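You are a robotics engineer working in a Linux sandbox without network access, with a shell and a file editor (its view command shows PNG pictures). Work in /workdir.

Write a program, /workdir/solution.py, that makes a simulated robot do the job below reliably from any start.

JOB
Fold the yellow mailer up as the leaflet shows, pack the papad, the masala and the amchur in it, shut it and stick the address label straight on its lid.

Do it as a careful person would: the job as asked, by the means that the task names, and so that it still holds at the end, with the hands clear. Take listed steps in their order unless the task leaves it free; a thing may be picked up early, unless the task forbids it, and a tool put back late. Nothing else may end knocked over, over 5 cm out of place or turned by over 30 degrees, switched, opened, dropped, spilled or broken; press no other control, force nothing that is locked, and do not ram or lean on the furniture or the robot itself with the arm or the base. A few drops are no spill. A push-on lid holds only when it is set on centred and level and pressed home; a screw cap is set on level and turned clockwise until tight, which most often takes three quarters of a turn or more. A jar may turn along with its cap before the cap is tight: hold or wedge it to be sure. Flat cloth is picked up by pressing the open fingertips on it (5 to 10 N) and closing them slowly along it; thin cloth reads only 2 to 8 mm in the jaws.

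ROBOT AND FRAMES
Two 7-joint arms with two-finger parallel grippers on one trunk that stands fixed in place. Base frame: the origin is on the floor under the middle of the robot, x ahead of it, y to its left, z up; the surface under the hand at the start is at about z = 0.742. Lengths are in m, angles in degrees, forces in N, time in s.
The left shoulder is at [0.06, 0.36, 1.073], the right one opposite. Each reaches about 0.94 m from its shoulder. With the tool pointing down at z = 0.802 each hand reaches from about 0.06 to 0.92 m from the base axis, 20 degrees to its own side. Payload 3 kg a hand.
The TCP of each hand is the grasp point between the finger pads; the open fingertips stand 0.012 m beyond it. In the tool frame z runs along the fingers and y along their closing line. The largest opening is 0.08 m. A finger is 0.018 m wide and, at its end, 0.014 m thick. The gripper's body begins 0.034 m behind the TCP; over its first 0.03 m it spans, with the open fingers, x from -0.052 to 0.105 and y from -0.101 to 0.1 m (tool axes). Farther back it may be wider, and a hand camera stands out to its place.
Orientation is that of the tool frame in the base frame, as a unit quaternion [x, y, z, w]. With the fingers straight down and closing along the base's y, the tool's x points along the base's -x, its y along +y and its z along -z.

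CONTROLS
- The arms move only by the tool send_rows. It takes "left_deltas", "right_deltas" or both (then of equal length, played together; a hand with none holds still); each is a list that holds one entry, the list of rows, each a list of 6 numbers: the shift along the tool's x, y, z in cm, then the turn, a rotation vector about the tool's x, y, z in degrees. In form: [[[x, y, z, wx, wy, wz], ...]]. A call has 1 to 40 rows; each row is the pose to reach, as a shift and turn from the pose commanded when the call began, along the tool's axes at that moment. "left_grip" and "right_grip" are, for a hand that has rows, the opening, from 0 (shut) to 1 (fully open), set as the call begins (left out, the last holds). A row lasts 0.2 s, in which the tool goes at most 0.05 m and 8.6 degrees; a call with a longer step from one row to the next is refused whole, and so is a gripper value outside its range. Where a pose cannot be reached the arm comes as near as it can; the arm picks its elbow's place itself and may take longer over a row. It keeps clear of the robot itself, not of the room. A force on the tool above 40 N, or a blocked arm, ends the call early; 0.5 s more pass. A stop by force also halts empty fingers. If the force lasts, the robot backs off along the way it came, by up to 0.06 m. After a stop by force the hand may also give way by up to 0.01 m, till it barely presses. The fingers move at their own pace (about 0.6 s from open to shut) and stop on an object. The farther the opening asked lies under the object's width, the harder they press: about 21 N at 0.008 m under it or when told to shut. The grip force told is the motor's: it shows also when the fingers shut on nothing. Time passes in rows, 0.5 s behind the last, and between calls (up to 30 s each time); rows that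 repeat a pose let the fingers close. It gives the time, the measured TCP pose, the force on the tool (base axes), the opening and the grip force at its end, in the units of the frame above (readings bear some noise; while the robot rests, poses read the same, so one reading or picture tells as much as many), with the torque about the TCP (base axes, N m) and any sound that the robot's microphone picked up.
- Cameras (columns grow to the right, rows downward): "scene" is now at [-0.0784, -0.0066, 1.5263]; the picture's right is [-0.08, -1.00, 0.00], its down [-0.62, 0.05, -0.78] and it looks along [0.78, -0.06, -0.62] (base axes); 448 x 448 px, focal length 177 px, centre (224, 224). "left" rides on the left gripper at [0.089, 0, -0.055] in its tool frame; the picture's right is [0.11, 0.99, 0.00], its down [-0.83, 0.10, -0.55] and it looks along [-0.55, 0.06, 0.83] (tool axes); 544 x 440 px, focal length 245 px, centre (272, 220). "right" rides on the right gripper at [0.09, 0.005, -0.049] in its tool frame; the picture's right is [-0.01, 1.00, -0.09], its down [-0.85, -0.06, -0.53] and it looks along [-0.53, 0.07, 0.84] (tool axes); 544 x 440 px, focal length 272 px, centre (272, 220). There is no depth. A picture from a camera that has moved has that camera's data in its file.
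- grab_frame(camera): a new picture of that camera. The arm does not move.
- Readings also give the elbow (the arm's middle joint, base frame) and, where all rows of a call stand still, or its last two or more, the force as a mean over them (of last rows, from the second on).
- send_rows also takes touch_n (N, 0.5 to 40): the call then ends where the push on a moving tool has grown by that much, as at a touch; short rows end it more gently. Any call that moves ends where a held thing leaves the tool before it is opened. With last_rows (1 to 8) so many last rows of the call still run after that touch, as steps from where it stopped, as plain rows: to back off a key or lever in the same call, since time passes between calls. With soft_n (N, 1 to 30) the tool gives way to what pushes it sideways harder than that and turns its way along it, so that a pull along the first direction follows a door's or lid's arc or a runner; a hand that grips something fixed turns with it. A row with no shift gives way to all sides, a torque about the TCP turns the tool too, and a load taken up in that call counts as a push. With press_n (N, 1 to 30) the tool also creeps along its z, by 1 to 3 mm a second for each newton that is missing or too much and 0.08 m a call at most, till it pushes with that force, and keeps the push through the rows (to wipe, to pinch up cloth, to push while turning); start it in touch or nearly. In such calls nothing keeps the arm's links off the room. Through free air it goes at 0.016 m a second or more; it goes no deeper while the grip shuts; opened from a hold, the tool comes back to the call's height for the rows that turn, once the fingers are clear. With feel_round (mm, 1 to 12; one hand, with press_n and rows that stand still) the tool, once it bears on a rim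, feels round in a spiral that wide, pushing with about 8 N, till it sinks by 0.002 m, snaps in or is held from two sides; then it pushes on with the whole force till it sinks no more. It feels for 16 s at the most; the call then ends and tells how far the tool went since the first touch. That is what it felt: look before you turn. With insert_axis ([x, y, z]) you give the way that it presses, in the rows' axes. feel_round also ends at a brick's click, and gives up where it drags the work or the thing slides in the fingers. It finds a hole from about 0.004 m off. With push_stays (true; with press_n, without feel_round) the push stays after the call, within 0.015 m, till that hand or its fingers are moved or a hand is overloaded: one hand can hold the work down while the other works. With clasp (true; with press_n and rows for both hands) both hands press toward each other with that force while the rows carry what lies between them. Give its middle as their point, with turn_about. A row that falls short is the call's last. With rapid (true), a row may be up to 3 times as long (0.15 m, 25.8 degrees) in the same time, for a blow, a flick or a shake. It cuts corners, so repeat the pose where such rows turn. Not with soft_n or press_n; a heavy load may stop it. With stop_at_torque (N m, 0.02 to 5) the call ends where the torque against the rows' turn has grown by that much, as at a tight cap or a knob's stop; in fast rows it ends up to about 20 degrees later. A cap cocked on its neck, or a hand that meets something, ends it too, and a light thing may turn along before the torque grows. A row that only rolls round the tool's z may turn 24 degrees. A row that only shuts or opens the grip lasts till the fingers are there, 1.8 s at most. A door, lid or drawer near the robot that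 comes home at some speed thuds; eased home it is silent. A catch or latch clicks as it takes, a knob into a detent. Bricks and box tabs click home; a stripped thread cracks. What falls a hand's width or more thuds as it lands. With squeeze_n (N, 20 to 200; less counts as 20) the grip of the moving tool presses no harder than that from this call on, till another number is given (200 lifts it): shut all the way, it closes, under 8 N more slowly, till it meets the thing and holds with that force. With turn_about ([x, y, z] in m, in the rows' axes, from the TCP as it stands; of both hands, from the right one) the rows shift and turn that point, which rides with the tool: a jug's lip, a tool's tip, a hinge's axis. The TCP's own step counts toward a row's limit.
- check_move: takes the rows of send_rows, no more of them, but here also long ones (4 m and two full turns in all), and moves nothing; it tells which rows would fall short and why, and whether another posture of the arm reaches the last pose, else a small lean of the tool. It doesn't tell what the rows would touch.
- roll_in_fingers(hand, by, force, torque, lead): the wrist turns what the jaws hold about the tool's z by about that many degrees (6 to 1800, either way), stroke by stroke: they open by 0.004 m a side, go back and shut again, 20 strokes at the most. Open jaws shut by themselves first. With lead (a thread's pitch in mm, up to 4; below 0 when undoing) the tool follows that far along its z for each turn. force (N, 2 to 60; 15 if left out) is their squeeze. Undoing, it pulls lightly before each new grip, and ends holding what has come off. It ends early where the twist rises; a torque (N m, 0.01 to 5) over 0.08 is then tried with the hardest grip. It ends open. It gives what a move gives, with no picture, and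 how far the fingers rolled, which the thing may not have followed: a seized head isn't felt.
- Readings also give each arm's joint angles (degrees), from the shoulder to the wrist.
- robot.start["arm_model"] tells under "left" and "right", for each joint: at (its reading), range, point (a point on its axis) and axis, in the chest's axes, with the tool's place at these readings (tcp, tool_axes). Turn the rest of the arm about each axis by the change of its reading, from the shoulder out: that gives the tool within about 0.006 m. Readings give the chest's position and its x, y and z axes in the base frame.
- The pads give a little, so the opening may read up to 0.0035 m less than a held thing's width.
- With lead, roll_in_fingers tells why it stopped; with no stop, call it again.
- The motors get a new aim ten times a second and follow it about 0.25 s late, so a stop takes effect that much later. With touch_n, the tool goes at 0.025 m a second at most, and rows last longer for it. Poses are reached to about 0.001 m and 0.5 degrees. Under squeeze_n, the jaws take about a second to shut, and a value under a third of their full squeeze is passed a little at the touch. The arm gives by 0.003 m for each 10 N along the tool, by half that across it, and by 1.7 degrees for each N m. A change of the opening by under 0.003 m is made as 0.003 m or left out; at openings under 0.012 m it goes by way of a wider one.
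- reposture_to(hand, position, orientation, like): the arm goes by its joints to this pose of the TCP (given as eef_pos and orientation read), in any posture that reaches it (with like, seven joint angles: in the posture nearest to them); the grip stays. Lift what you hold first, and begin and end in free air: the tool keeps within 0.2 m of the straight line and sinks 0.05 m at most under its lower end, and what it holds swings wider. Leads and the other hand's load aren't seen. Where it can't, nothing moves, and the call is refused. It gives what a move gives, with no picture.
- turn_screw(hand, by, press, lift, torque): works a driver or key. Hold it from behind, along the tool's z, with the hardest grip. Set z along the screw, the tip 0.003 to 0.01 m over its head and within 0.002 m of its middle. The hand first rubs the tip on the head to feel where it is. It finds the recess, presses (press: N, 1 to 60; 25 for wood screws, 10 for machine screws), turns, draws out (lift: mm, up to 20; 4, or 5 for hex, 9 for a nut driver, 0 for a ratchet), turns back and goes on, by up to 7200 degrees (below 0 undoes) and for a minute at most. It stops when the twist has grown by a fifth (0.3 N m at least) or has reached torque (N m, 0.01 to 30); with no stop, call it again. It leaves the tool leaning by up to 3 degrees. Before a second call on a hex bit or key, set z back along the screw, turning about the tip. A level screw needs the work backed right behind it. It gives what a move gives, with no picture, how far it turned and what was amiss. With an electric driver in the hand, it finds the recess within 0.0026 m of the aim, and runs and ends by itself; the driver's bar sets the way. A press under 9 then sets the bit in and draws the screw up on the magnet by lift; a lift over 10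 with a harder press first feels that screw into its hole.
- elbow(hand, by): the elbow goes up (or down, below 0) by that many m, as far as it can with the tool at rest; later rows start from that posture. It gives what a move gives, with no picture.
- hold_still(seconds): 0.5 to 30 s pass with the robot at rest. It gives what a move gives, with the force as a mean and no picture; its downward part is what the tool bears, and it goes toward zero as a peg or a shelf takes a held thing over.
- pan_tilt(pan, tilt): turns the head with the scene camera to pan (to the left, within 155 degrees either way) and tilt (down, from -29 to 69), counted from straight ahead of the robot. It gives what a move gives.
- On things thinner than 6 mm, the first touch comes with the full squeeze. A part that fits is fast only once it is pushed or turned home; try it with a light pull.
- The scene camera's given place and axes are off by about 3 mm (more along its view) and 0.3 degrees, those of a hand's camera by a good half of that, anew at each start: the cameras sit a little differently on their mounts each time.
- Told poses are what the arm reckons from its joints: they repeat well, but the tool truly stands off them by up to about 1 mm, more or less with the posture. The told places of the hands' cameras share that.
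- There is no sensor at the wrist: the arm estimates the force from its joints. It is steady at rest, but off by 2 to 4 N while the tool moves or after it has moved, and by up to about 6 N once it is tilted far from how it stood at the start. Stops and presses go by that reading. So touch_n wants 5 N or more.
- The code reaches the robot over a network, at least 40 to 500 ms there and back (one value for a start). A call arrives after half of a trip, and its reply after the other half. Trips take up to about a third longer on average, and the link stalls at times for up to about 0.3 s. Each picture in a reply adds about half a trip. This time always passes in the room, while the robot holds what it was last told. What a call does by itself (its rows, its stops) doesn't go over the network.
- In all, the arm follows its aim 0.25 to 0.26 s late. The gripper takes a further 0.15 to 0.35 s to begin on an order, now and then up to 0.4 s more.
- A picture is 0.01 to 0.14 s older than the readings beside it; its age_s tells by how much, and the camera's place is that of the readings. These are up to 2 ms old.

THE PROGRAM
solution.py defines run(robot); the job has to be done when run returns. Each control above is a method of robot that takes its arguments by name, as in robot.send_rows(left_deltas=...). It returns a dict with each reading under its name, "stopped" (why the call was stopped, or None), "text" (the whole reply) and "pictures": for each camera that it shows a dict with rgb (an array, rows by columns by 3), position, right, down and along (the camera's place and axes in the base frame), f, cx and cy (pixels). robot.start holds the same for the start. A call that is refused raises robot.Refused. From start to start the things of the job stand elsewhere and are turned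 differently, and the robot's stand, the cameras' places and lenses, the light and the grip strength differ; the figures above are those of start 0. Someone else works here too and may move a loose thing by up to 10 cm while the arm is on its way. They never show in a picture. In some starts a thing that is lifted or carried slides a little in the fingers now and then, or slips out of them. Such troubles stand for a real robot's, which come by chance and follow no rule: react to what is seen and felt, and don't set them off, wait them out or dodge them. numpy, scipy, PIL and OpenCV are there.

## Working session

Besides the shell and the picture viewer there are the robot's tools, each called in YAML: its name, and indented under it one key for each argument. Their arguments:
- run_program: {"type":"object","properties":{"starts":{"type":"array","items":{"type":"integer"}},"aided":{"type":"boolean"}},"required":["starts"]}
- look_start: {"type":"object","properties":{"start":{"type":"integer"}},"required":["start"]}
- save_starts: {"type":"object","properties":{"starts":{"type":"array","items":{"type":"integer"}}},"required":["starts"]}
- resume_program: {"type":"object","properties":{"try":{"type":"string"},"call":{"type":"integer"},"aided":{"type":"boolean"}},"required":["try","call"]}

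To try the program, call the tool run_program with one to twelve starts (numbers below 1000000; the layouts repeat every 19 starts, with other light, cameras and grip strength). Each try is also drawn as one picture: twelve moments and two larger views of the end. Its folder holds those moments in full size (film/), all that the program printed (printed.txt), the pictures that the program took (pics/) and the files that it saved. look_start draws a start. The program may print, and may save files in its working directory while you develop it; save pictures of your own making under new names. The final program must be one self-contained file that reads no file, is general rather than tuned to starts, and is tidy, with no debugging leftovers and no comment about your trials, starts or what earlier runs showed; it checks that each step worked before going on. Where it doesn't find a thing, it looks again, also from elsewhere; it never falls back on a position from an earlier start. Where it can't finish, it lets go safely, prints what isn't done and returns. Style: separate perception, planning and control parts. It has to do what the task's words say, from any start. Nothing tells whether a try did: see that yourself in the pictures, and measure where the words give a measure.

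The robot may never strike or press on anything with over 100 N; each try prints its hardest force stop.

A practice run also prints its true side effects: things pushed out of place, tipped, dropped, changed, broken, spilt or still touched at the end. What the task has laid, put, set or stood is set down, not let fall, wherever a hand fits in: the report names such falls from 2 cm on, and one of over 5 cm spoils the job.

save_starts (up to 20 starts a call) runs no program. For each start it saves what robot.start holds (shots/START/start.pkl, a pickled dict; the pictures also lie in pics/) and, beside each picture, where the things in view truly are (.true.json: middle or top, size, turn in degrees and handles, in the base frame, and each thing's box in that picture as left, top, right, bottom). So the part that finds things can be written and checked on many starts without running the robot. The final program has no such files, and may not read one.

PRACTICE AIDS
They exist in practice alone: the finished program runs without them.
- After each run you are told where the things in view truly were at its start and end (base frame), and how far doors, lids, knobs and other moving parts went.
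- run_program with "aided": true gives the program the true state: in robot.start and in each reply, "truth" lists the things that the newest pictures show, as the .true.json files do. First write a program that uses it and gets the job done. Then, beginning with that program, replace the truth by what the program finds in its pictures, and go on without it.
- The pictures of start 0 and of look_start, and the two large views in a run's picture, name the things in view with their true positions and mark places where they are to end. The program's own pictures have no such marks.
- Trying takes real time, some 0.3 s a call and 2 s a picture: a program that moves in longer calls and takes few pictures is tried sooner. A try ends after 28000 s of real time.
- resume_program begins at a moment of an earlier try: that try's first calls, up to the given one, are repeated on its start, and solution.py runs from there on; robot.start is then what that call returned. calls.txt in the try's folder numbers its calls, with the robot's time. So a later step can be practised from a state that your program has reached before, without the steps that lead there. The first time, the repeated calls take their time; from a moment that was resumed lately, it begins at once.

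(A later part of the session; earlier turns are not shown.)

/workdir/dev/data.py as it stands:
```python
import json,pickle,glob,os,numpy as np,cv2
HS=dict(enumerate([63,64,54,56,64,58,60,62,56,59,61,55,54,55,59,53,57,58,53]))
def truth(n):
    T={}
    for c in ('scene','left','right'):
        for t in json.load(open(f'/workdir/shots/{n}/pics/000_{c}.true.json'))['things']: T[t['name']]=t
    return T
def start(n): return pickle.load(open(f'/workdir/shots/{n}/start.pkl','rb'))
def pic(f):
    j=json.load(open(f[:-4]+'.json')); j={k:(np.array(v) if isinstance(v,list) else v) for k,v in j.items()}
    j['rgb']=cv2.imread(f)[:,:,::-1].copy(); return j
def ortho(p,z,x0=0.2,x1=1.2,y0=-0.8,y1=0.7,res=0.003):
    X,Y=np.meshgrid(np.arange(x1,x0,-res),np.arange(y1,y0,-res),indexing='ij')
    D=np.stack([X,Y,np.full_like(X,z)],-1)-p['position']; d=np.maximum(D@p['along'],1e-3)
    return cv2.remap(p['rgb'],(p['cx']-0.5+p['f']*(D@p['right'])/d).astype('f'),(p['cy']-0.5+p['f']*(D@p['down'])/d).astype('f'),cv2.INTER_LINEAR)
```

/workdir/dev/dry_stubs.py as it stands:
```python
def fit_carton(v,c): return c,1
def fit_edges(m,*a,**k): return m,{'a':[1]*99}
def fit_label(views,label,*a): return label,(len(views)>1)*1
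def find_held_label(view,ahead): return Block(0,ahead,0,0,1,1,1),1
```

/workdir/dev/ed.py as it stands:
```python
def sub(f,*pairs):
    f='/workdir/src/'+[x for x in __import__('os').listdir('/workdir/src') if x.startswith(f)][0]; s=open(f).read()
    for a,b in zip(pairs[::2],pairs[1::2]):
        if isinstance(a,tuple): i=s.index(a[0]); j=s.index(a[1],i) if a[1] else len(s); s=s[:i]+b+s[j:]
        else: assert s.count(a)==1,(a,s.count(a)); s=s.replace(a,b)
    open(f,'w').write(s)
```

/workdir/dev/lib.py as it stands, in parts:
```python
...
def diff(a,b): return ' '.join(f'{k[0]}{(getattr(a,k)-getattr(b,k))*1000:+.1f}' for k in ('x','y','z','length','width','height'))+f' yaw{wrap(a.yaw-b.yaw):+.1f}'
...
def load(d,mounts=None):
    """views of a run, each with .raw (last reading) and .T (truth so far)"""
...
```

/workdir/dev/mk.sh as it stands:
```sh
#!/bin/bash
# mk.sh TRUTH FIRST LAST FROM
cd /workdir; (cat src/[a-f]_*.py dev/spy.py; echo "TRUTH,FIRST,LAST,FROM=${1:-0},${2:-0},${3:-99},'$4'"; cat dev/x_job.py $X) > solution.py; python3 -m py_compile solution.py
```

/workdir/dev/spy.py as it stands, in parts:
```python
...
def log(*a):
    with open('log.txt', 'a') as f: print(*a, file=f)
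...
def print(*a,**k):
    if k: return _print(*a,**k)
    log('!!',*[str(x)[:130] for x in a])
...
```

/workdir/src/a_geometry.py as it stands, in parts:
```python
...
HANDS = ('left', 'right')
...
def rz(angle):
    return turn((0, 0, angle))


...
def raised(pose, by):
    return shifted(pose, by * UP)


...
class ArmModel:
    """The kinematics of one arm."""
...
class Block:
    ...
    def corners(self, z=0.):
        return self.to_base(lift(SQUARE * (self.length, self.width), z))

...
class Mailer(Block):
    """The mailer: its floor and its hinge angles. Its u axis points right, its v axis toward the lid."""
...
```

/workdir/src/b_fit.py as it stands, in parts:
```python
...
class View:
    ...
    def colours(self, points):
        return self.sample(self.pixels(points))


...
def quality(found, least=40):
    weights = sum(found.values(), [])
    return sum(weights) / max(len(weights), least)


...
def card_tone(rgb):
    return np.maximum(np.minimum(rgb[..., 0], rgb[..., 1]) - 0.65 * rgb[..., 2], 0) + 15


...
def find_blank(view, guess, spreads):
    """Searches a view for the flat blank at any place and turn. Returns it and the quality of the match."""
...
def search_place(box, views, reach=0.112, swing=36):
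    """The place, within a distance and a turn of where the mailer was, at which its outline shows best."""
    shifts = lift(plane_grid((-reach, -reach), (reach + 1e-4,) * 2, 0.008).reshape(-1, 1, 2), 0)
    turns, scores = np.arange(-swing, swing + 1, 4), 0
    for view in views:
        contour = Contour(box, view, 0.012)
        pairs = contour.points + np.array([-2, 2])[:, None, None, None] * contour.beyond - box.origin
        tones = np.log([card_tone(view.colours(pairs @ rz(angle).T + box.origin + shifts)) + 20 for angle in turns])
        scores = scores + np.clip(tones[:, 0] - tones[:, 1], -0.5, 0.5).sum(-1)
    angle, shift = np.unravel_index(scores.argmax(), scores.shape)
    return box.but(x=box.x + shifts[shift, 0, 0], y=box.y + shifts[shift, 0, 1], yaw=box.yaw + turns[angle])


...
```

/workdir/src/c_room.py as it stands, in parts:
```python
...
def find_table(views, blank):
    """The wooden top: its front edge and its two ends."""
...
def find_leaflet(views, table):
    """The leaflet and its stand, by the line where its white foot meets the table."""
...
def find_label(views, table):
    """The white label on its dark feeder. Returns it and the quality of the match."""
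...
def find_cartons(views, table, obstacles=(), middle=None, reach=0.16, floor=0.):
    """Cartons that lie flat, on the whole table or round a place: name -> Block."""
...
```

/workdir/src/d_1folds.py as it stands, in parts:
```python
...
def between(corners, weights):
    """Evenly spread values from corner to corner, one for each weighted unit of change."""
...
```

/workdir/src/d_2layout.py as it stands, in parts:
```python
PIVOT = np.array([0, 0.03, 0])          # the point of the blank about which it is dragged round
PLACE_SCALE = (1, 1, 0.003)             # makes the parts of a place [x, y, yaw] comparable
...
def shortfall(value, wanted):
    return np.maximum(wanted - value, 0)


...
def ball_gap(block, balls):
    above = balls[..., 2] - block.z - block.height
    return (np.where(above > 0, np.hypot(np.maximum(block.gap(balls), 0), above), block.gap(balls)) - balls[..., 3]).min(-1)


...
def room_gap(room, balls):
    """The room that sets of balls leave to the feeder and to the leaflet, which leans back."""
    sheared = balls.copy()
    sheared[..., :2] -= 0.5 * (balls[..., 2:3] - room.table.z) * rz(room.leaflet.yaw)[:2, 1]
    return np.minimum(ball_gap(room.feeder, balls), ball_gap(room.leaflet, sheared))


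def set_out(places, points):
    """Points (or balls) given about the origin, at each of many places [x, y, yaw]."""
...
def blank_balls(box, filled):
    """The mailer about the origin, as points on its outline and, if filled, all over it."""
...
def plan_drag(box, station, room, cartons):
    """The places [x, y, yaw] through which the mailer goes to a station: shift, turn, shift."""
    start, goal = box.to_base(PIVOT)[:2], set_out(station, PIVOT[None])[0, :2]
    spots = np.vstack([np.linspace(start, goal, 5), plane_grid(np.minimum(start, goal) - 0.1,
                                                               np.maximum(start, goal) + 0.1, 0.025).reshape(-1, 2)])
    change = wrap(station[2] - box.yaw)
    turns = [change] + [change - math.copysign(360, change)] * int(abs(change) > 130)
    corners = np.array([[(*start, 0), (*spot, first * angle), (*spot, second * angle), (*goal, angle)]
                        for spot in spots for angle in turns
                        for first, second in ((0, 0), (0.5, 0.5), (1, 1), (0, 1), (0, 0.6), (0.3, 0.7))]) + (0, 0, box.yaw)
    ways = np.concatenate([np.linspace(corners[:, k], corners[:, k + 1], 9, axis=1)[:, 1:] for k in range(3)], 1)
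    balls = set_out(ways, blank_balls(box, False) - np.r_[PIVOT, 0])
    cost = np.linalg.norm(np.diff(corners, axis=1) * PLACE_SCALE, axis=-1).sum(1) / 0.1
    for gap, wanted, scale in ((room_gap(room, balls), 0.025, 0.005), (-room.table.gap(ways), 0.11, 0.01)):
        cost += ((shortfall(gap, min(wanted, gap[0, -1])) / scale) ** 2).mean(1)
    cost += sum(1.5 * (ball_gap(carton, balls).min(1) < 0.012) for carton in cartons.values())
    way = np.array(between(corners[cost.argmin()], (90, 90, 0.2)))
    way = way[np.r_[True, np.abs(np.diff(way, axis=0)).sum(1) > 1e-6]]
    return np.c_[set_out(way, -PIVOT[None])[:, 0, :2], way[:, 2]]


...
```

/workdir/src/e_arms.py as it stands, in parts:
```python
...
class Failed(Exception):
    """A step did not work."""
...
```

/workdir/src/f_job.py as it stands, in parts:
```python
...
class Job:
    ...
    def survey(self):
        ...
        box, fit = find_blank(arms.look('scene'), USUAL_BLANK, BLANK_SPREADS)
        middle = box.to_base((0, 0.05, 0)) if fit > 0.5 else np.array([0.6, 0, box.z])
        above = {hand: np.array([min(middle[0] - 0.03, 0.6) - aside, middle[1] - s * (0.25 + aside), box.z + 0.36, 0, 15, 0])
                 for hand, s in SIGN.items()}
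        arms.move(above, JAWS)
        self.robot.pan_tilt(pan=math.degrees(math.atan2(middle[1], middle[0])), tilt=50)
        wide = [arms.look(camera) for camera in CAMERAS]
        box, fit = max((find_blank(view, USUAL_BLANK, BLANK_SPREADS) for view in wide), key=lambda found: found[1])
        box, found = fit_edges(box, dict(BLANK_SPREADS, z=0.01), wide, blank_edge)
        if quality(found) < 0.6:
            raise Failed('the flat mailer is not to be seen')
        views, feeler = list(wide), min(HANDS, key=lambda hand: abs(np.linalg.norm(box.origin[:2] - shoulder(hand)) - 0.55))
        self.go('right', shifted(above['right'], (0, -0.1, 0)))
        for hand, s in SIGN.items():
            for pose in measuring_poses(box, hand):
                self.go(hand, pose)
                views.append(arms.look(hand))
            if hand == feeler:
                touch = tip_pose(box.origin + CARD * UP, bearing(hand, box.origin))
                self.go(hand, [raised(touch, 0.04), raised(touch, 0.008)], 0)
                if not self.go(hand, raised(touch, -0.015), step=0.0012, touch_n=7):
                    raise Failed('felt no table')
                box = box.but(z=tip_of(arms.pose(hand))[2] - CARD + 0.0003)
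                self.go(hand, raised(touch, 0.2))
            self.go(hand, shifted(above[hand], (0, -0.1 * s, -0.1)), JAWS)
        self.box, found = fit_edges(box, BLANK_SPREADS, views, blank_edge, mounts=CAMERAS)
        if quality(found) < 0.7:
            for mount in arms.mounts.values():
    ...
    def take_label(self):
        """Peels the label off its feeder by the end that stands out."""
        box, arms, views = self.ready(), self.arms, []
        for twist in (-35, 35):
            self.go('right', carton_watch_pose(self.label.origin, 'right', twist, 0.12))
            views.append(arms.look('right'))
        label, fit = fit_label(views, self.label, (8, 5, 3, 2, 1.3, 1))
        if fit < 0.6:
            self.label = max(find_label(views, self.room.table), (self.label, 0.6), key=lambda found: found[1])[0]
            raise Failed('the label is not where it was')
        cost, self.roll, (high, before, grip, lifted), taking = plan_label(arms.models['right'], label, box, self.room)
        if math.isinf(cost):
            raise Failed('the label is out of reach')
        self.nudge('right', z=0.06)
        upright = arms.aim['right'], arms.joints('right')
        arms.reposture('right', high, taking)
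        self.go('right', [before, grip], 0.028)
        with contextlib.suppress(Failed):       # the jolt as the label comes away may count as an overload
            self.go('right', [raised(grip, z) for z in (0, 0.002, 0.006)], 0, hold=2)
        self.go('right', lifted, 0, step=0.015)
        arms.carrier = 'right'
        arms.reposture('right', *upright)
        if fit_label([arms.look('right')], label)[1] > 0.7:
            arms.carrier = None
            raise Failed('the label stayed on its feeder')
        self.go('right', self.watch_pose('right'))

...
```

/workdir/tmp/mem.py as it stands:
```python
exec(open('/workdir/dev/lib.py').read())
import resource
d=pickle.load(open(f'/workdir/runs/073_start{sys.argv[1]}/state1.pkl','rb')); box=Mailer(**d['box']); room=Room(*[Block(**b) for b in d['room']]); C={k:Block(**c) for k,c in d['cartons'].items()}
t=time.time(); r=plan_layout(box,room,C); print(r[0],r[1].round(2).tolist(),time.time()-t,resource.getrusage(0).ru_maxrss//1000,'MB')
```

View /workdir/tmp/a.png

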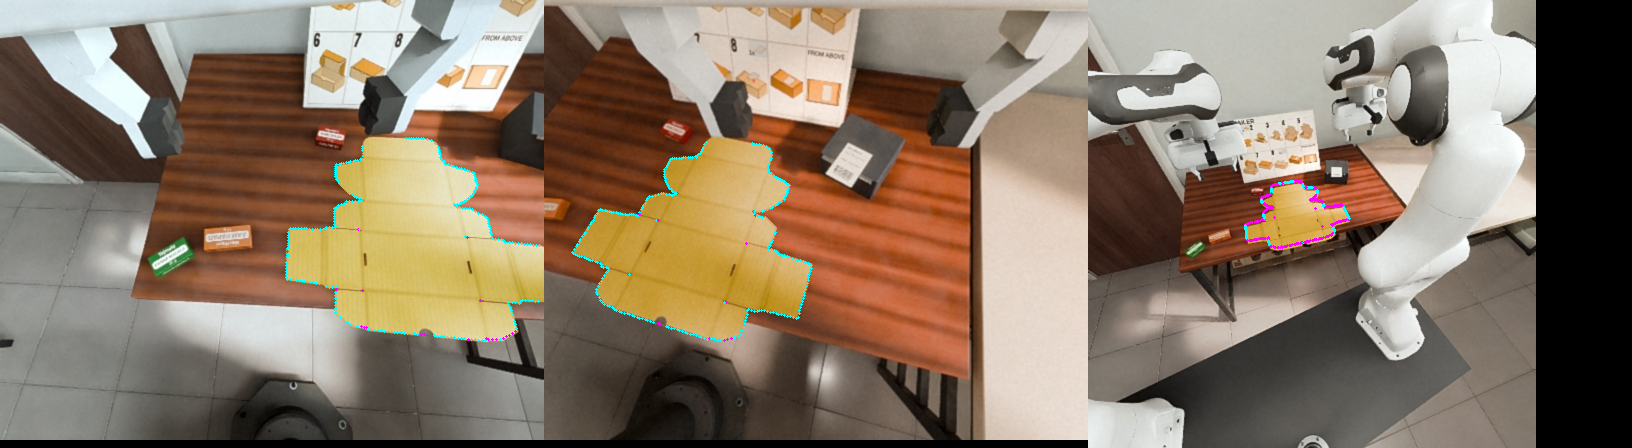

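```bash
cd /workdir && cat > tmp/e.py <<'E'
exec(open('dev/ed.py').read())
sub('f_', """        box, found = fit_edges(box, dict(BLANK_SPREADS, z=0.01), wide, blank_edge)
        if quality(found) < 0.6:
            raise Failed('the flat mailer is not to be seen')
""", """        if fit < 0.6:
            raise Failed('the flat mailer is not to be seen')
        box, _ = fit_edges(box, dict(BLANK_SPREADS, z=0.01), wide[:2], blank_edge)
""")
sub('d_2', ("    ways = np.concatenate([np.linspace(corners[:, k]", "    way = way[np.r_[True"),
'''    outline = blank_balls(box, False) - np.r_[PIVOT, 0]

    def costs(some):
        ways = np.concatenate([np.linspace(some[:, k], some[:, k + 1], 9, axis=1)[:, 1:] for k in range(3)], 1)
        balls = set_out(ways, outline)
        cost = np.linalg.norm(np.diff(some, axis=1) * PLACE_SCALE, axis=-1).sum(1) / 0.1
        for gap, wanted, scale in ((room_gap(room, balls), 0.025, 0.005), (-room.table.gap(ways), 0.11, 0.01)):
            cost += ((shortfall(gap, min(wanted, gap[0, -1])) / scale) ** 2).mean(1)
        return cost + sum(1.5 * (ball_gap(carton, balls).min(1) < 0.012) for carton in cartons.values())

    best = np.concatenate([costs(some) for some in np.array_split(corners, 40)]).argmin()
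    way = np.array(between(corners[best], (90, 90, 0.2)))
''')
sub('b_', """        tones = np.log([card_tone(view.colours(pairs @ rz(angle).T + box.origin + shifts)) + 20 for angle in turns])
        scores = scores + np.clip(tones[:, 0] - tones[:, 1], -0.5, 0.5).sum(-1)
""", """        tones = (np.log(card_tone(view.colours(pairs @ rz(angle).T + box.origin + shifts)) + 20) for angle in turns)
        scores += np.array([np.clip(inner - outer, -0.5, 0.5).sum(-1) for inner, outer in tones])
""")
E
python3 tmp/e.py; export OMP_NUM_THREADS=1; for s in 28 36; do python3 tmp/mem.py $s; done
cat > tmp/t.py <<'E'
exec(open('/workdir/dev/lib.py').read())
import resource
def mem(t): print(t,resource.getrusage(0).ru_maxrss//1000,'MB')
USUAL_BLANK = Mailer(0, 0, 0.742, 0, 0.178, 0.107, 0.058)
BLANK_SPREADS = dict(x=0.03, y=0.03, yaw=8, length=0.015, width=0.006, height=0.005)
_s=start(0); ARMS={h:ArmModel(_s['arm_model'][h],_s['chest position']) for h in HANDS}
V=load('/workdir/runs/073_start28'); wide=V[1:4]; mem('load')
box,q=find_blank(wide[0],USUAL_BLANK,BLANK_SPREADS); mem('blank')
t=find_table(wide[:2],box); find_label(wide[:2],t); find_leaflet(wide,t); mem('room'); find_cartons(wide[:2],t); mem('cartons')
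print(diff(search_place(box,wide),box)); mem('search'); print(diff(search_place(box,wide[:2],0.28,60),box)); mem('wide')
o=[]
for d in sorted(glob.glob('/workdir/runs/07[23]_start*')):
    V=load(d)[:10]; wide=V[1:4]; m=V[9].T['yellow mailer']
    for v in wide: v.robot=np.vstack([v.robot]+[ARMS[h].balls(np.array(v.raw[h+'_joint angles'])) for h in HANDS])
    b,q=max((find_blank(view, USUAL_BLANK, BLANK_SPREADS) for view in wide), key=lambda found: found[1])
    b,f=fit_edges(b, dict(BLANK_SPREADS, z=0.01), wide[:2], blank_edge); o.append(f"{q:.2f}/{quality(f):.2f} z{(b.z-m['foot_top_z'][0])*1000:.0f}")
print(*o,sep='; ')
E
python3 tmp/t.py
```

```text
5.385551558369056 [[0.53, -0.16, -70.0], [0.53, -0.16, -70.0]] 15.44610071182251 136 MB
20.450097150302742 [[0.47, -0.02, -85.0], [0.47, -0.02, -85.0]] 16.749091386795044 136 MB
load 116 MB
blank 132 MB
room 132 MB
cartons 171 MB
x-0.0 y-8.0 z+0.0 l+0.0 w+0.0 h+0.0 yaw+0.0
search 171 MB
x+0.0 y-8.0 z+0.0 l+0.0 w+0.0 h+0.0 yaw+0.0
wide 226 MB
0.89/0.84 z-0; 0.94/0.85 z1; 0.93/0.89 z0; 0.95/0.73 z4; 0.94/0.62 z-4; 0.96/0.76 z2; 0.92/0.80 z-2; 0.95/0.82 z0; 0.94/0.88 z-2; 0.94/0.84 z-0; 0.94/0.82 z3; 0.93/0.82 z0; 0.94/0.87 z-1; 0.92/0.80 z-1; 0.94/0.86 z-2; 0.96/0.77 z2; 0.93/0.90 z1; 0.91/0.90 z-0; 0.93/0.89 z1; 0.95/0.68 z0; 0.94/0.78 z3; 0.94/0.81 z3; 0.93/0.82 z0; 0.94/0.83 z-1
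```

```bash
cd /workdir && python3 - <<'E'
exec(open('dev/ed.py').read())
sub('f_', 'raised(touch, 0.008)', 'raised(touch, 0.012)')
E
dev/mk.sh 0 0 99 && OMP_NUM_THREADS=1 python3 dev/dry2.py 4
```

```text
4 [0.57, 0.1, -70.0] front: l j4 3@1 | back: l j4 3@2 | ear: l j6 0@4
```

run_program:
  starts: [4,38,34,28,32,39,43,44,46,50,54,56]
  aided: true

```text
start 4: the program ran to its end; ended at 1265 s after 579 calls; force stops 2, the hardest at 40 N; side effects: parcel label is still touched; picture: runs/074_start4/film.png
truly, at the start (base frame, m): yellow mailer middle [0.449, -0.037, 0.738], turned -79.0 degrees; papad middle [0.577, 0.329, 0.745], turned -80.0 degrees; yellow mailer inside top [0.454, -0.036, 0.739], turned -79.0 degrees; masala middle [0.659, 0.22, 0.747], turned -43.0 degrees; amchur middle [0.477, 0.308, 0.747], turned 34.0 degrees; address label middle [0.526, -0.348, 0.812], turned -70.0 degrees; yellow mailer right outer wall middle [0.474, -0.163, 0.738], turned to -0.0 degrees (shut 90.0, open 0.0); yellow mailer right back ear middle [0.555, -0.135, 0.738], turned to 0.0 degrees (shut 90.0, open 0.0); yellow mailer right wall top middle [0.481, -0.198, 0.738], turned to -0.0 degrees (shut 90.0, open 0.0); yellow mailer right inner wall middle [0.487, -0.232, 0.738], turned to -0.0 degrees (shut 90.0, open 0.0); yellow mailer back wall middle [0.534, -0.02, 0.738], turned to -0.0 degrees (shut 90.0, open 0.0); yellow mailer right front ear middle [0.389, -0.168, 0.738], turned to -0.0 degrees (shut 90.0, open 0.0); yellow mailer right lid wing middle [0.639, -0.111, 0.738], turned to 0.0 degrees (shut 90.0, open 0.0); label feeder middle [0.569, -0.333, 0.774], turned -70.0 degrees; yellow mailer front wall middle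 [0.365, -0.053, 0.738], turned to -0.0 degrees (shut 90.0, open 0.0); yellow mailer lid middle [0.617, -0.004, 0.738], turned to -0.0 degrees (shut 90.0, open 0.0)
truly, at the end (base frame, m): yellow mailer middle [0.611, 0.111, 0.738], turned -63.0 degrees; papad middle [0.629, 0.061, 0.748], turned 27.0 degrees; yellow mailer inside top [0.615, 0.113, 0.739], turned -63.0 degrees; masala middle [0.574, 0.162, 0.75], turned 21.0 degrees; amchur middle [0.599, 0.104, 0.75], turned 26.0 degrees; address label middle [0.641, -0.072, 0.975], turned -105.0 degrees; yellow mailer left lid wing middle [0.576, 0.188, 0.831], turned to 92.3 degrees (shut 90.0, open 0.0); yellow mailer right lid wing middle [0.654, 0.037, 0.831], turned to 89.2 degrees (shut 90.0, open 0.0); yellow mailer tuck flap middle [0.581, 0.096, 0.876], turned to 76.6 degrees (shut 90.0, open 0.0); yellow mailer left wall top middle [0.568, 0.194, 0.802], turned to 82.3 degrees (shut 90.0, open 0.0); yellow mailer right wall top middle [0.654, 0.028, 0.802], turned to 80.9 degrees (shut 90.0, open 0.0); yellow mailer lid middle [0.632, 0.122, 0.845], turned to 35.7 degrees (shut 90.0, open 0.0); yellow mailer left outer wall middle [0.567, 0.197, 0.77], turned to 89.6 degrees (shut 90.0, open 0.0); yellow mailer left inner wall middle [0.57, 0.191, 0.772], turned to 97.0 degrees (shut 90.0, open 0.0); yellow mailer right outer wall middle [0.655, 0.025, 0.77], turned to 89.6 degrees (shut 90.0, open 0.0); yellow mailer right inner wall middle [0.652, 0.031, 0.772], turned to 98.4 degrees (shut 90.0, open 0.0)
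truly, parts that move: yellow mailer right outer wall turns from 90 (shut) to 0 (open) degrees: -0 at the start, -0.9 to 90.4 on the way, 89.6 at the end; yellow mailer right back ear turns from 90 (shut) to 0 (open) degrees: 0 at the start, -6.7 to 134.5 on the way, 89.5 at the end; yellow mailer right wall top turns from 90 (shut) to 0 (open) degrees: -0 at the start, -0.2 to 99.4 on the way, 80.9 at the end; yellow mailer right inner wall turns from 90 (shut) to 0 (open) degrees: -0 at the start, -0 to 109.1 on the way, 98.4 at the end; yellow mailer back wall turns from 90 (shut) to 0 (open) degrees: -0 at the start, -0 to 91.2 on the way, 90.1 at the end; yellow mailer right front ear turns from 90 (shut) to 0 (open) degrees: -0 at the start, -12.3 to 140.4 on the way, 89.5 at the end; yellow mailer right lid wing turns from 90 (shut) to 0 (open) degrees: 0 at the start, 0 to 156 on the way, 89.2 at the end; yellow mailer front wall turns from 90 (shut) to 0 (open) degrees: -0 at the start, -0 to 140.8 on the way, 89.9 at the end

start 38: the program ran to its end; ended at 1269 s after 610 calls; force stops 0; side effects: none; picture: runs/074_start38/film.png
truly, at the start (base frame, m): yellow mailer middle [0.52, -0.26, 0.744], turned -100.0 degrees; papad middle [0.598, 0.066, 0.751], turned 90.0 degrees; yellow mailer inside top [0.524, -0.261, 0.745], turned -100.0 degrees; masala middle [0.573, 0.168, 0.752], turned -62.0 degrees; amchur middle [0.802, -0.16, 0.753], turned -111.0 degrees; address label middle [0.692, -0.547, 0.818], turned -119.0 degrees; yellow mailer right outer wall middle [0.497, -0.384, 0.744], turned to -0.0 degrees (shut 90.0, open 0.0); yellow mailer right front ear middle [0.418, -0.358, 0.744], turned to -0.0 degrees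 (shut 90.0, open 0.0); yellow mailer right wall top middle [0.491, -0.418, 0.744], turned to -0.0 degrees (shut 90.0, open 0.0); yellow mailer right inner wall middle [0.485, -0.452, 0.744], turned to -0.0 degrees (shut 90.0, open 0.0); yellow mailer left inner wall middle [0.555, -0.069, 0.744], turned to -0.0 degrees (shut 90.0, open 0.0); yellow mailer right back ear middle [0.58, -0.387, 0.744], turned to 0.0 degrees (shut 90.0, open 0.0); yellow mailer front wall middle [0.438, -0.245, 0.744], turned to -0.0 degrees (shut 90.0, open 0.0); yellow mailer left wall top middle [0.549, -0.102, 0.744], turned to -0.0 degrees (shut 90.0, open 0.0); yellow mailer back wall middle [0.603, -0.275, 0.744], turned to -0.0 degrees (shut 90.0, open 0.0); yellow mailer left outer wall middle [0.543, -0.136, 0.744], turned to -0.0 degrees (shut 90.0, open 0.0)
truly, at the end (base frame, m): address label middle [0.6, -0.131, 0.807], turned -87.0 degrees; yellow mailer right wall top middle [0.604, -0.198, 0.806], turned to 94.6 degrees (shut 90.0, open 0.0); yellow mailer left wall top middle [0.592, -0.016, 0.807], turned to 84.8 degrees (shut 90.0, open 0.0); yellow mailer right lid wing middle [0.604, -0.191, 0.782], turned to 89.0 degrees (shut 90.0, open 0.0); yellow mailer right outer wall middle [0.604, -0.202, 0.776], turned to 89.6 degrees (shut 90.0, open 0.0); yellow mailer right inner wall middle [0.603, -0.195, 0.776], turned to 84.8 degrees (shut 90.0, open 0.0); yellow mailer left lid wing middle [0.594, -0.025, 0.782], turned to 92.8 degrees (shut 90.0, open 0.0); yellow mailer left outer wall middle [0.592, -0.013, 0.776], turned to 89.6 degrees (shut 90.0, open 0.0); yellow mailer left inner wall middle [0.593, -0.02, 0.777], turned to 94.5 degrees (shut 90.0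, open 0.0); yellow mailer lid middle [0.598, -0.107, 0.805], turned to 90.9 degrees (shut 90.0, open 0.0); yellow mailer front wall middle [0.545, -0.11, 0.775], turned to 89.4 degrees (shut 90.0, open 0.0); yellow mailer tuck flap middle [0.548, -0.11, 0.775], turned to 88.7 degrees (shut 90.0, open 0.0); yellow mailer back wall middle [0.65, -0.104, 0.776], turned to 90.9 degrees (shut 90.0, open 0.0); mailer leaflet middle [0.979, -0.341, 0.875], turned -98.0 degrees; label feeder middle [0.732, -0.569, 0.78], turned -119.0 degrees
truly, parts that move: yellow mailer right outer wall turns from 90 (shut) to 0 (open) degrees: -0 at the start, -1.2 to 90.4 on the way, 89.6 at the end; yellow mailer right front ear turns from 90 (shut) to 0 (open) degrees: -0 at the start, -12.1 to 140.4 on the way, 89.5 at the end; yellow mailer right wall top turns from 90 (shut) to 0 (open) degrees: -0 at the start, -0.2 to 99.4 on the way, 94.6 at the end; yellow mailer right inner wall turns from 90 (shut) to 0 (open) degrees: -0 at the start, -0 to 109.6 on the way, 84.8 at the end; yellow mailer left inner wall turns from 90 (shut) to 0 (open) degrees: -0 at the start, -0 to 133.4 on the way, 94.5 at the end; yellow mailer right back ear turns from 90 (shut) to 0 (open) degrees: 0 at the start, -6.6 to 135 on the way, 89.5 at the end; yellow mailer front wall turns from 90 (shut) to 0 (open) degrees: -0 at the start, -0 to 140.8 on the way, 89.4 at the end; yellow mailer left wall top turns from 90 (shut) to 0 (open) degrees: -0 at the start, -0.1 to 85 on the way, 84.8 at the end

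start 34: the program ran to its end; ended at 1073 s after 596 calls; force stops 1, the hardest at 46 N; side effects: none; picture: runs/074_start34/film.png
truly, at the start (base frame, m): yellow mailer middle [0.492, -0.24, 0.749], turned 34.0 degrees; papad middle [0.432, 0.181, 0.757], turned 159.0 degrees; yellow mailer inside top [0.489, -0.236, 0.751], turned 34.0 degrees; masala middle [0.62, 0.139, 0.757], turned -125.0 degrees; amchur middle [0.61, 0.037, 0.758], turned -157.0 degrees; address label middle [0.507, -0.499, 0.823], turned -143.0 degrees; label feeder middle [0.535, -0.535, 0.785], turned -143.0 degrees; yellow mailer left front ear middle [0.443, -0.369, 0.749], turned to -0.0 degrees (shut 90.0, open 0.0); yellow mailer front wall middle [0.537, -0.306, 0.749], turned to 0.0 degrees (shut 90.0, open 0.0); yellow mailer left outer wall middle [0.393, -0.307, 0.749], turned to -0.0 degrees (shut 90.0, open 0.0); yellow mailer left wall top middle [0.369, -0.324, 0.749], turned to -0.0 degrees (shut 90.0, open 0.0); yellow mailer left inner wall middle [0.345, -0.34, 0.749], turned to 0.0 degrees (shut 90.0, open 0.0); yellow mailer right lid wing middle [0.485, -0.052, 0.749], turned to 0.0 degrees (shut 90.0, open 0.0); yellow mailer right front ear middle [0.629, -0.241, 0.749], turned to -0.0 degrees (shut 90.0, open 0.0); yellow mailer right back ear middle [0.54, -0.111, 0.749], turned to 0.0 degrees (shut 90.0, open 0.0); yellow mailer left back ear middle [0.354, -0.239, 0.749], turned to 0.0 degrees (shut 90.0, open 0.0)
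truly, at the end (base frame, m): address label middle [0.492, -0.065, 0.801], turned -77.0 degrees; yellow mailer right wall top middle [0.508, -0.129, 0.802], turned to 93.4 degrees (shut 90.0, open 0.0); yellow mailer left wall top middle [0.468, 0.046, 0.802], turned to 79.7 degrees (shut 90.0, open 0.0); yellow mailer right lid wing middle [0.507, -0.121, 0.781], turned to 90.6 degrees (shut 90.0, open 0.0); yellow mailer right outer wall middle [0.508, -0.133, 0.776], turned to 89.5 degrees (shut 90.0, open 0.0); yellow mailer left lid wing middle [0.471, 0.038, 0.781], turned to 90.5 degrees (shut 90.0, open 0.0); yellow mailer left outer wall middle [0.468, 0.049, 0.776], turned to 89.6 degrees (shut 90.0, open 0.0); yellow mailer right inner wall middle [0.507, -0.126, 0.776], turned to 85.8 degrees (shut 90.0, open 0.0); yellow mailer left inner wall middle [0.469, 0.042, 0.778], turned to 99.4 degrees (shut 90.0, open 0.0); yellow mailer lid middle [0.488, -0.042, 0.799], turned to 91.4 degrees (shut 90.0, open 0.0); yellow mailer front wall middle [0.435, -0.053, 0.775], turned to 89.4 degrees (shut 90.0, open 0.0); yellow mailer tuck flap middle [0.438, -0.053, 0.774], turned to 88.0 degrees (shut 90.0, open 0.0); yellow mailer back wall middle [0.54, -0.03, 0.776], turned to 91.1 degrees (shut 90.0, open 0.0); mailer leaflet middle [0.792, -0.247, 0.881], turned -99.0 degrees; label feeder middle [0.534, -0.535, 0.785], turned -143.0 degrees
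truly, parts that move: yellow mailer left front ear turns from 90 (shut) to 0 (open) degrees: -0 at the start, -9.9 to 138.2 on the way, 89.5 at the end; yellow mailer front wall turns from 90 (shut) to 0 (open) degrees: 0 at the start, 0 to 139.3 on the way, 89.4 at the end; yellow mailer left outer wall turns from 90 (shut) to 0 (open) degrees: -0 at the start, -0 to 90.6 on the way, 89.6 at the end; yellow mailer left wall top turns from 90 (shut) to 0 (open) degrees: -0 at the start, -0.1 to 79.8 on the way, 79.7 at the end; yellow mailer left inner wall turns from 90 (shut) to 0 (open) degrees: 0 at the start, 0 to 129.6 on the way, 99.4 at the end; yellow mailer right lid wing turns from 90 (shut) to 0 (open) degrees: 0 at the start, 0 to 153 on the way, 90.6 at the end; yellow mailer right front ear turns from 90 (shut) to 0 (open) degrees: -0 at the start, -9.9 to 138.9 on the way, 89.5 at the end; yellow mailer right back ear turns from 90 (shut) to 0 (open) degrees: 0 at the start, -6.5 to 138.4 on the way, 89.5 at the end

start 28: the program ran to its end; ended at 1167 s after 583 calls; force stops 0; side effects: none; picture: runs/074_start28/film.png
truly, at the start (base frame, m): yellow mailer middle [0.451, -0.283, 0.737], turned -119.0 degrees; papad middle [0.514, 0.102, 0.744], turned 157.0 degrees; yellow mailer inside top [0.455, -0.285, 0.738], turned -119.0 degrees; masala middle [0.525, -0.001, 0.745], turned -111.0 degrees; amchur middle [0.764, -0.08, 0.746], turned 90.0 degrees; address label middle [0.633, -0.643, 0.811], turned -130.0 degrees; yellow mailer right lid wing middle [0.553, -0.446, 0.737], turned to 0.0 degrees (shut 90.0, open 0.0); yellow mailer right back ear middle [0.474, -0.414, 0.737], turned to 0.0 degrees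 (shut 90.0, open 0.0); yellow mailer lid middle [0.598, -0.363, 0.737], turned to -0.0 degrees (shut 90.0, open 0.0); yellow mailer right wall top middle [0.381, -0.412, 0.737], turned to -0.0 degrees (shut 90.0, open 0.0); yellow mailer right outer wall middle [0.397, -0.383, 0.737], turned to -0.0 degrees (shut 90.0, open 0.0); yellow mailer back wall middle [0.525, -0.323, 0.737], turned to -0.0 degrees (shut 90.0, open 0.0); yellow mailer right inner wall middle [0.365, -0.44, 0.737], turned to -0.0 degrees (shut 90.0, open 0.0); yellow mailer tuck flap middle [0.667, -0.4, 0.737], turned to -0.0 degrees (shut 90.0, open 0.0); yellow mailer left inner wall middle [0.538, -0.125, 0.737], turned to -0.0 degrees (shut 90.0, open 0.0); label feeder middle [0.668, -0.672, 0.773], turned -130.0 degrees
truly, at the end (base frame, m): address label middle [0.531, -0.171, 0.796], turned -84.0 degrees; yellow mailer right wall top middle [0.537, -0.232, 0.797], turned to 80.8 degrees (shut 90.0, open 0.0); yellow mailer left wall top middle [0.52, -0.071, 0.797], turned to 80.1 degrees (shut 90.0, open 0.0); yellow mailer right lid wing middle [0.537, -0.222, 0.773], turned to 92.7 degrees (shut 90.0, open 0.0); yellow mailer right outer wall middle [0.538, -0.235, 0.767], turned to 89.6 degrees (shut 90.0, open 0.0); yellow mailer right inner wall middle [0.537, -0.228, 0.769], turned to 98.4 degrees (shut 90.0, open 0.0); yellow mailer left lid wing middle [0.522, -0.08, 0.773], turned to 92.7 degrees (shut 90.0, open 0.0); yellow mailer left outer wall middle [0.52, -0.067, 0.767], turned to 89.6 degrees (shut 90.0, open 0.0); yellow mailer left inner wall middle [0.521, -0.074, 0.769], turned to 99.1 degrees (shut 90.0, open 0.0); yellow mailer lid middle [0.529, -0.151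, 0.794], turned to 91.5 degrees (shut 90.0, open 0.0); yellow mailer front wall middle [0.475, -0.157, 0.767], turned to 89.4 degrees (shut 90.0, open 0.0); yellow mailer back wall middle [0.582, -0.146, 0.767], turned to 91.0 degrees (shut 90.0, open 0.0); mailer leaflet middle [0.86, -0.393, 0.868], turned -103.0 degrees; label feeder middle [0.668, -0.672, 0.773], turned -130.0 degrees
truly, parts that move: yellow mailer right lid wing turns from 90 (shut) to 0 (open) degrees: 0 at the start, 0 to 156.1 on the way, 92.7 at the end; yellow mailer right back ear turns from 90 (shut) to 0 (open) degrees: 0 at the start, -6 to 137 on the way, 89.5 at the end; yellow mailer lid turns from 90 (shut) to 0 (open) degrees: -0 at the start, -0 to 91.5 on the way, 91.5 at the end; yellow mailer right wall top turns from 90 (shut) to 0 (open) degrees: -0 at the start, -0.2 to 99.2 on the way, 80.8 at the end; yellow mailer right outer wall turns from 90 (shut) to 0 (open) degrees: -0 at the start, -1.1 to 90.4 on the way, 89.6 at the end; yellow mailer back wall turns from 90 (shut) to 0 (open) degrees: -0 at the start, -0 to 91.3 on the way, 91 at the end; yellow mailer right inner wall turns from 90 (shut) to 0 (open) degrees: -0 at the start, -0 to 99.5 on the way, 98.4 at the end; yellow mailer tuck flap turns from 90 (shut) to 0 (open) degrees: -0 at the start, -0 to 128.2 on the way, 88.1 at the end

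start 32: the program ran to its end; ended at 1141 s after 600 calls; force stops 0; side effects: none; picture: runs/074_start32/film.png
truly, at the start (base frame, m): yellow mailer middle [0.721, -0.013, 0.733], turned 64.0 degrees; papad middle [0.802, 0.337, 0.741], turned 59.0 degrees; yellow mailer inside top [0.717, -0.012, 0.735], turned 64.0 degrees; masala middle [0.71, 0.343, 0.742], turned -147.0 degrees; amchur middle [0.718, 0.251, 0.742], turned -22.0 degrees; address label middle [0.636, -0.282, 0.807], turned -111.0 degrees; yellow mailer left lid wing middle [0.537, -0.03, 0.733], turned to 0.0 degrees (shut 90.0, open 0.0); yellow mailer left back ear middle [0.605, -0.074, 0.733], turned to 0.0 degrees (shut 90.0, open 0.0); yellow mailer right lid wing middle [0.618, 0.14, 0.733], turned to 0.0 degrees (shut 90.0, open 0.0); yellow mailer left inner wall middle [0.646, -0.17, 0.733], turned to 0.0 degrees (shut 90.0, open 0.0); yellow mailer left wall top middle [0.659, -0.143, 0.733], turned to -0.0 degrees (shut 90.0, open 0.0); yellow mailer left outer wall middle [0.672, -0.116, 0.733], turned to -0.0 degrees (shut 90.0, open 0.0); yellow mailer tuck flap middle [0.511, 0.087, 0.733], turned to -0.0 degrees (shut 90.0, open 0.0); yellow mailer lid middle [0.578, 0.055, 0.733], turned to -0.0 degrees (shut 90.0, open 0.0); yellow mailer back wall middle [0.649, 0.021, 0.733], turned to -0.0 degrees (shut 90.0, open 0.0); label feeder middle [0.678, -0.298, 0.769], turned -111.0 degrees
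truly, at the end (base frame, m): address label middle [0.711, 0.08, 0.788], turned -75.0 degrees; yellow mailer left wall top middle [0.683, 0.179, 0.788], turned to 89.0 degrees (shut 90.0, open 0.0); yellow mailer right wall top middle [0.727, 0.02, 0.788], turned to 87.9 degrees (shut 90.0, open 0.0); yellow mailer left lid wing middle [0.686, 0.171, 0.766], turned to 90.1 degrees (shut 90.0, open 0.0); yellow mailer left outer wall middle [0.682, 0.182, 0.761], turned to 89.5 degrees (shut 90.0, open 0.0); yellow mailer right lid wing middle [0.726, 0.028, 0.766], turned to 90.6 degrees (shut 90.0, open 0.0); yellow mailer right outer wall middle [0.727, 0.017, 0.761], turned to 89.5 degrees (shut 90.0, open 0.0); yellow mailer left inner wall middle [0.684, 0.175, 0.761], turned to 90.2 degrees (shut 90.0, open 0.0); yellow mailer right inner wall middle [0.726, 0.024, 0.762], turned to 91.3 degrees (shut 90.0, open 0.0); yellow mailer lid middle [0.705, 0.1, 0.786], turned to 91.5 degrees (shut 90.0, open 0.0); yellow mailer front wall middle [0.654, 0.086, 0.76], turned to 89.4 degrees (shut 90.0, open 0.0); yellow mailer tuck flap middle [0.657, 0.086, 0.76], turned to 88.0 degrees (shut 90.0, open 0.0); yellow mailer back wall middle [0.755, 0.113, 0.761], turned to 91.0 degrees (shut 90.0, open 0.0); label feeder middle [0.678, -0.298, 0.769], turned -111.0 degrees; mailer leaflet middle [1.093, -0.07, 0.864], turned -95.0 degrees
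truly, parts that move: yellow mailer left lid wing turns from 90 (shut) to 0 (open) degrees: 0 at the start, -1.4 to 153.2 on the way, 90.1 at the end; yellow mailer left back ear turns from 90 (shut) to 0 (open) degrees: 0 at the start, -6.4 to 136.9 on the way, 89.5 at the end; yellow mailer right lid wing turns from 90 (shut) to 0 (open) degrees: 0 at the start, 0 to 153.5 on the way, 90.6 at the end; yellow mailer left inner wall turns from 90 (shut) to 0 (open) degrees: 0 at the start, 0 to 130.9 on the way, 90.2 at the end; yellow mailer left wall top turns from 90 (shut) to 0 (open) degrees: -0 at the start, -0.1 to 89.2 on the way, 89 at the end; yellow mailer left outer wall turns from 90 (shut) to 0 (open) degrees: -0 at the start, -0 to 90.5 on the way, 89.5 at the end; yellow mailer tuck flap turns from 90 (shut) to 0 (open) degrees: -0 at the start, -0 to 127.3 on the way, 88 at the end; yellow mailer lid turns from 90 (shut) to 0 (open) degrees: -0 at the start, -0 to 91.5 on the way, 91.5 at the end

start 39: the program ran to its end; ended at 1092 s after 544 calls; force stops 0; side effects: none; picture: runs/074_start39/film.png
truly, at the start (base frame, m): yellow mailer middle [0.55, -0.05, 0.743], turned -104.0 degrees; papad middle [0.538, 0.202, 0.75], turned 65.0 degrees; yellow mailer inside top [0.555, -0.051, 0.744], turned -104.0 degrees; masala middle [0.59, 0.313, 0.751], turned -50.0 degrees; amchur middle [0.7, 0.273, 0.751], turned 118.0 degrees; address label middle [0.724, -0.361, 0.817], turned -104.0 degrees; yellow mailer right lid wing middle [0.692, -0.189, 0.743], turned to 0.0 degrees (shut 90.0, open 0.0); yellow mailer right back ear middle [0.606, -0.176, 0.743], turned to 0.0 degrees (shut 90.0, open 0.0); yellow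 mailer left inner wall middle [0.597, 0.133, 0.743], turned to -0.0 degrees (shut 90.0, open 0.0); label feeder middle [0.768, -0.372, 0.779], turned -104.0 degrees; yellow mailer left wall top middle [0.588, 0.1, 0.743], turned to -0.0 degrees (shut 90.0, open 0.0); yellow mailer right wall top middle [0.512, -0.2, 0.743], turned to -0.0 degrees (shut 90.0, open 0.0); yellow mailer right outer wall middle [0.521, -0.166, 0.743], turned to -0.0 degrees (shut 90.0, open 0.0); yellow mailer lid middle [0.716, -0.092, 0.743], turned to -0.0 degrees (shut 90.0, open 0.0); yellow mailer right inner wall middle [0.504, -0.233, 0.743], turned to -0.0 degrees (shut 90.0, open 0.0); yellow mailer back wall middle [0.634, -0.071, 0.743], turned to -0.0 degrees (shut 90.0, open 0.0)
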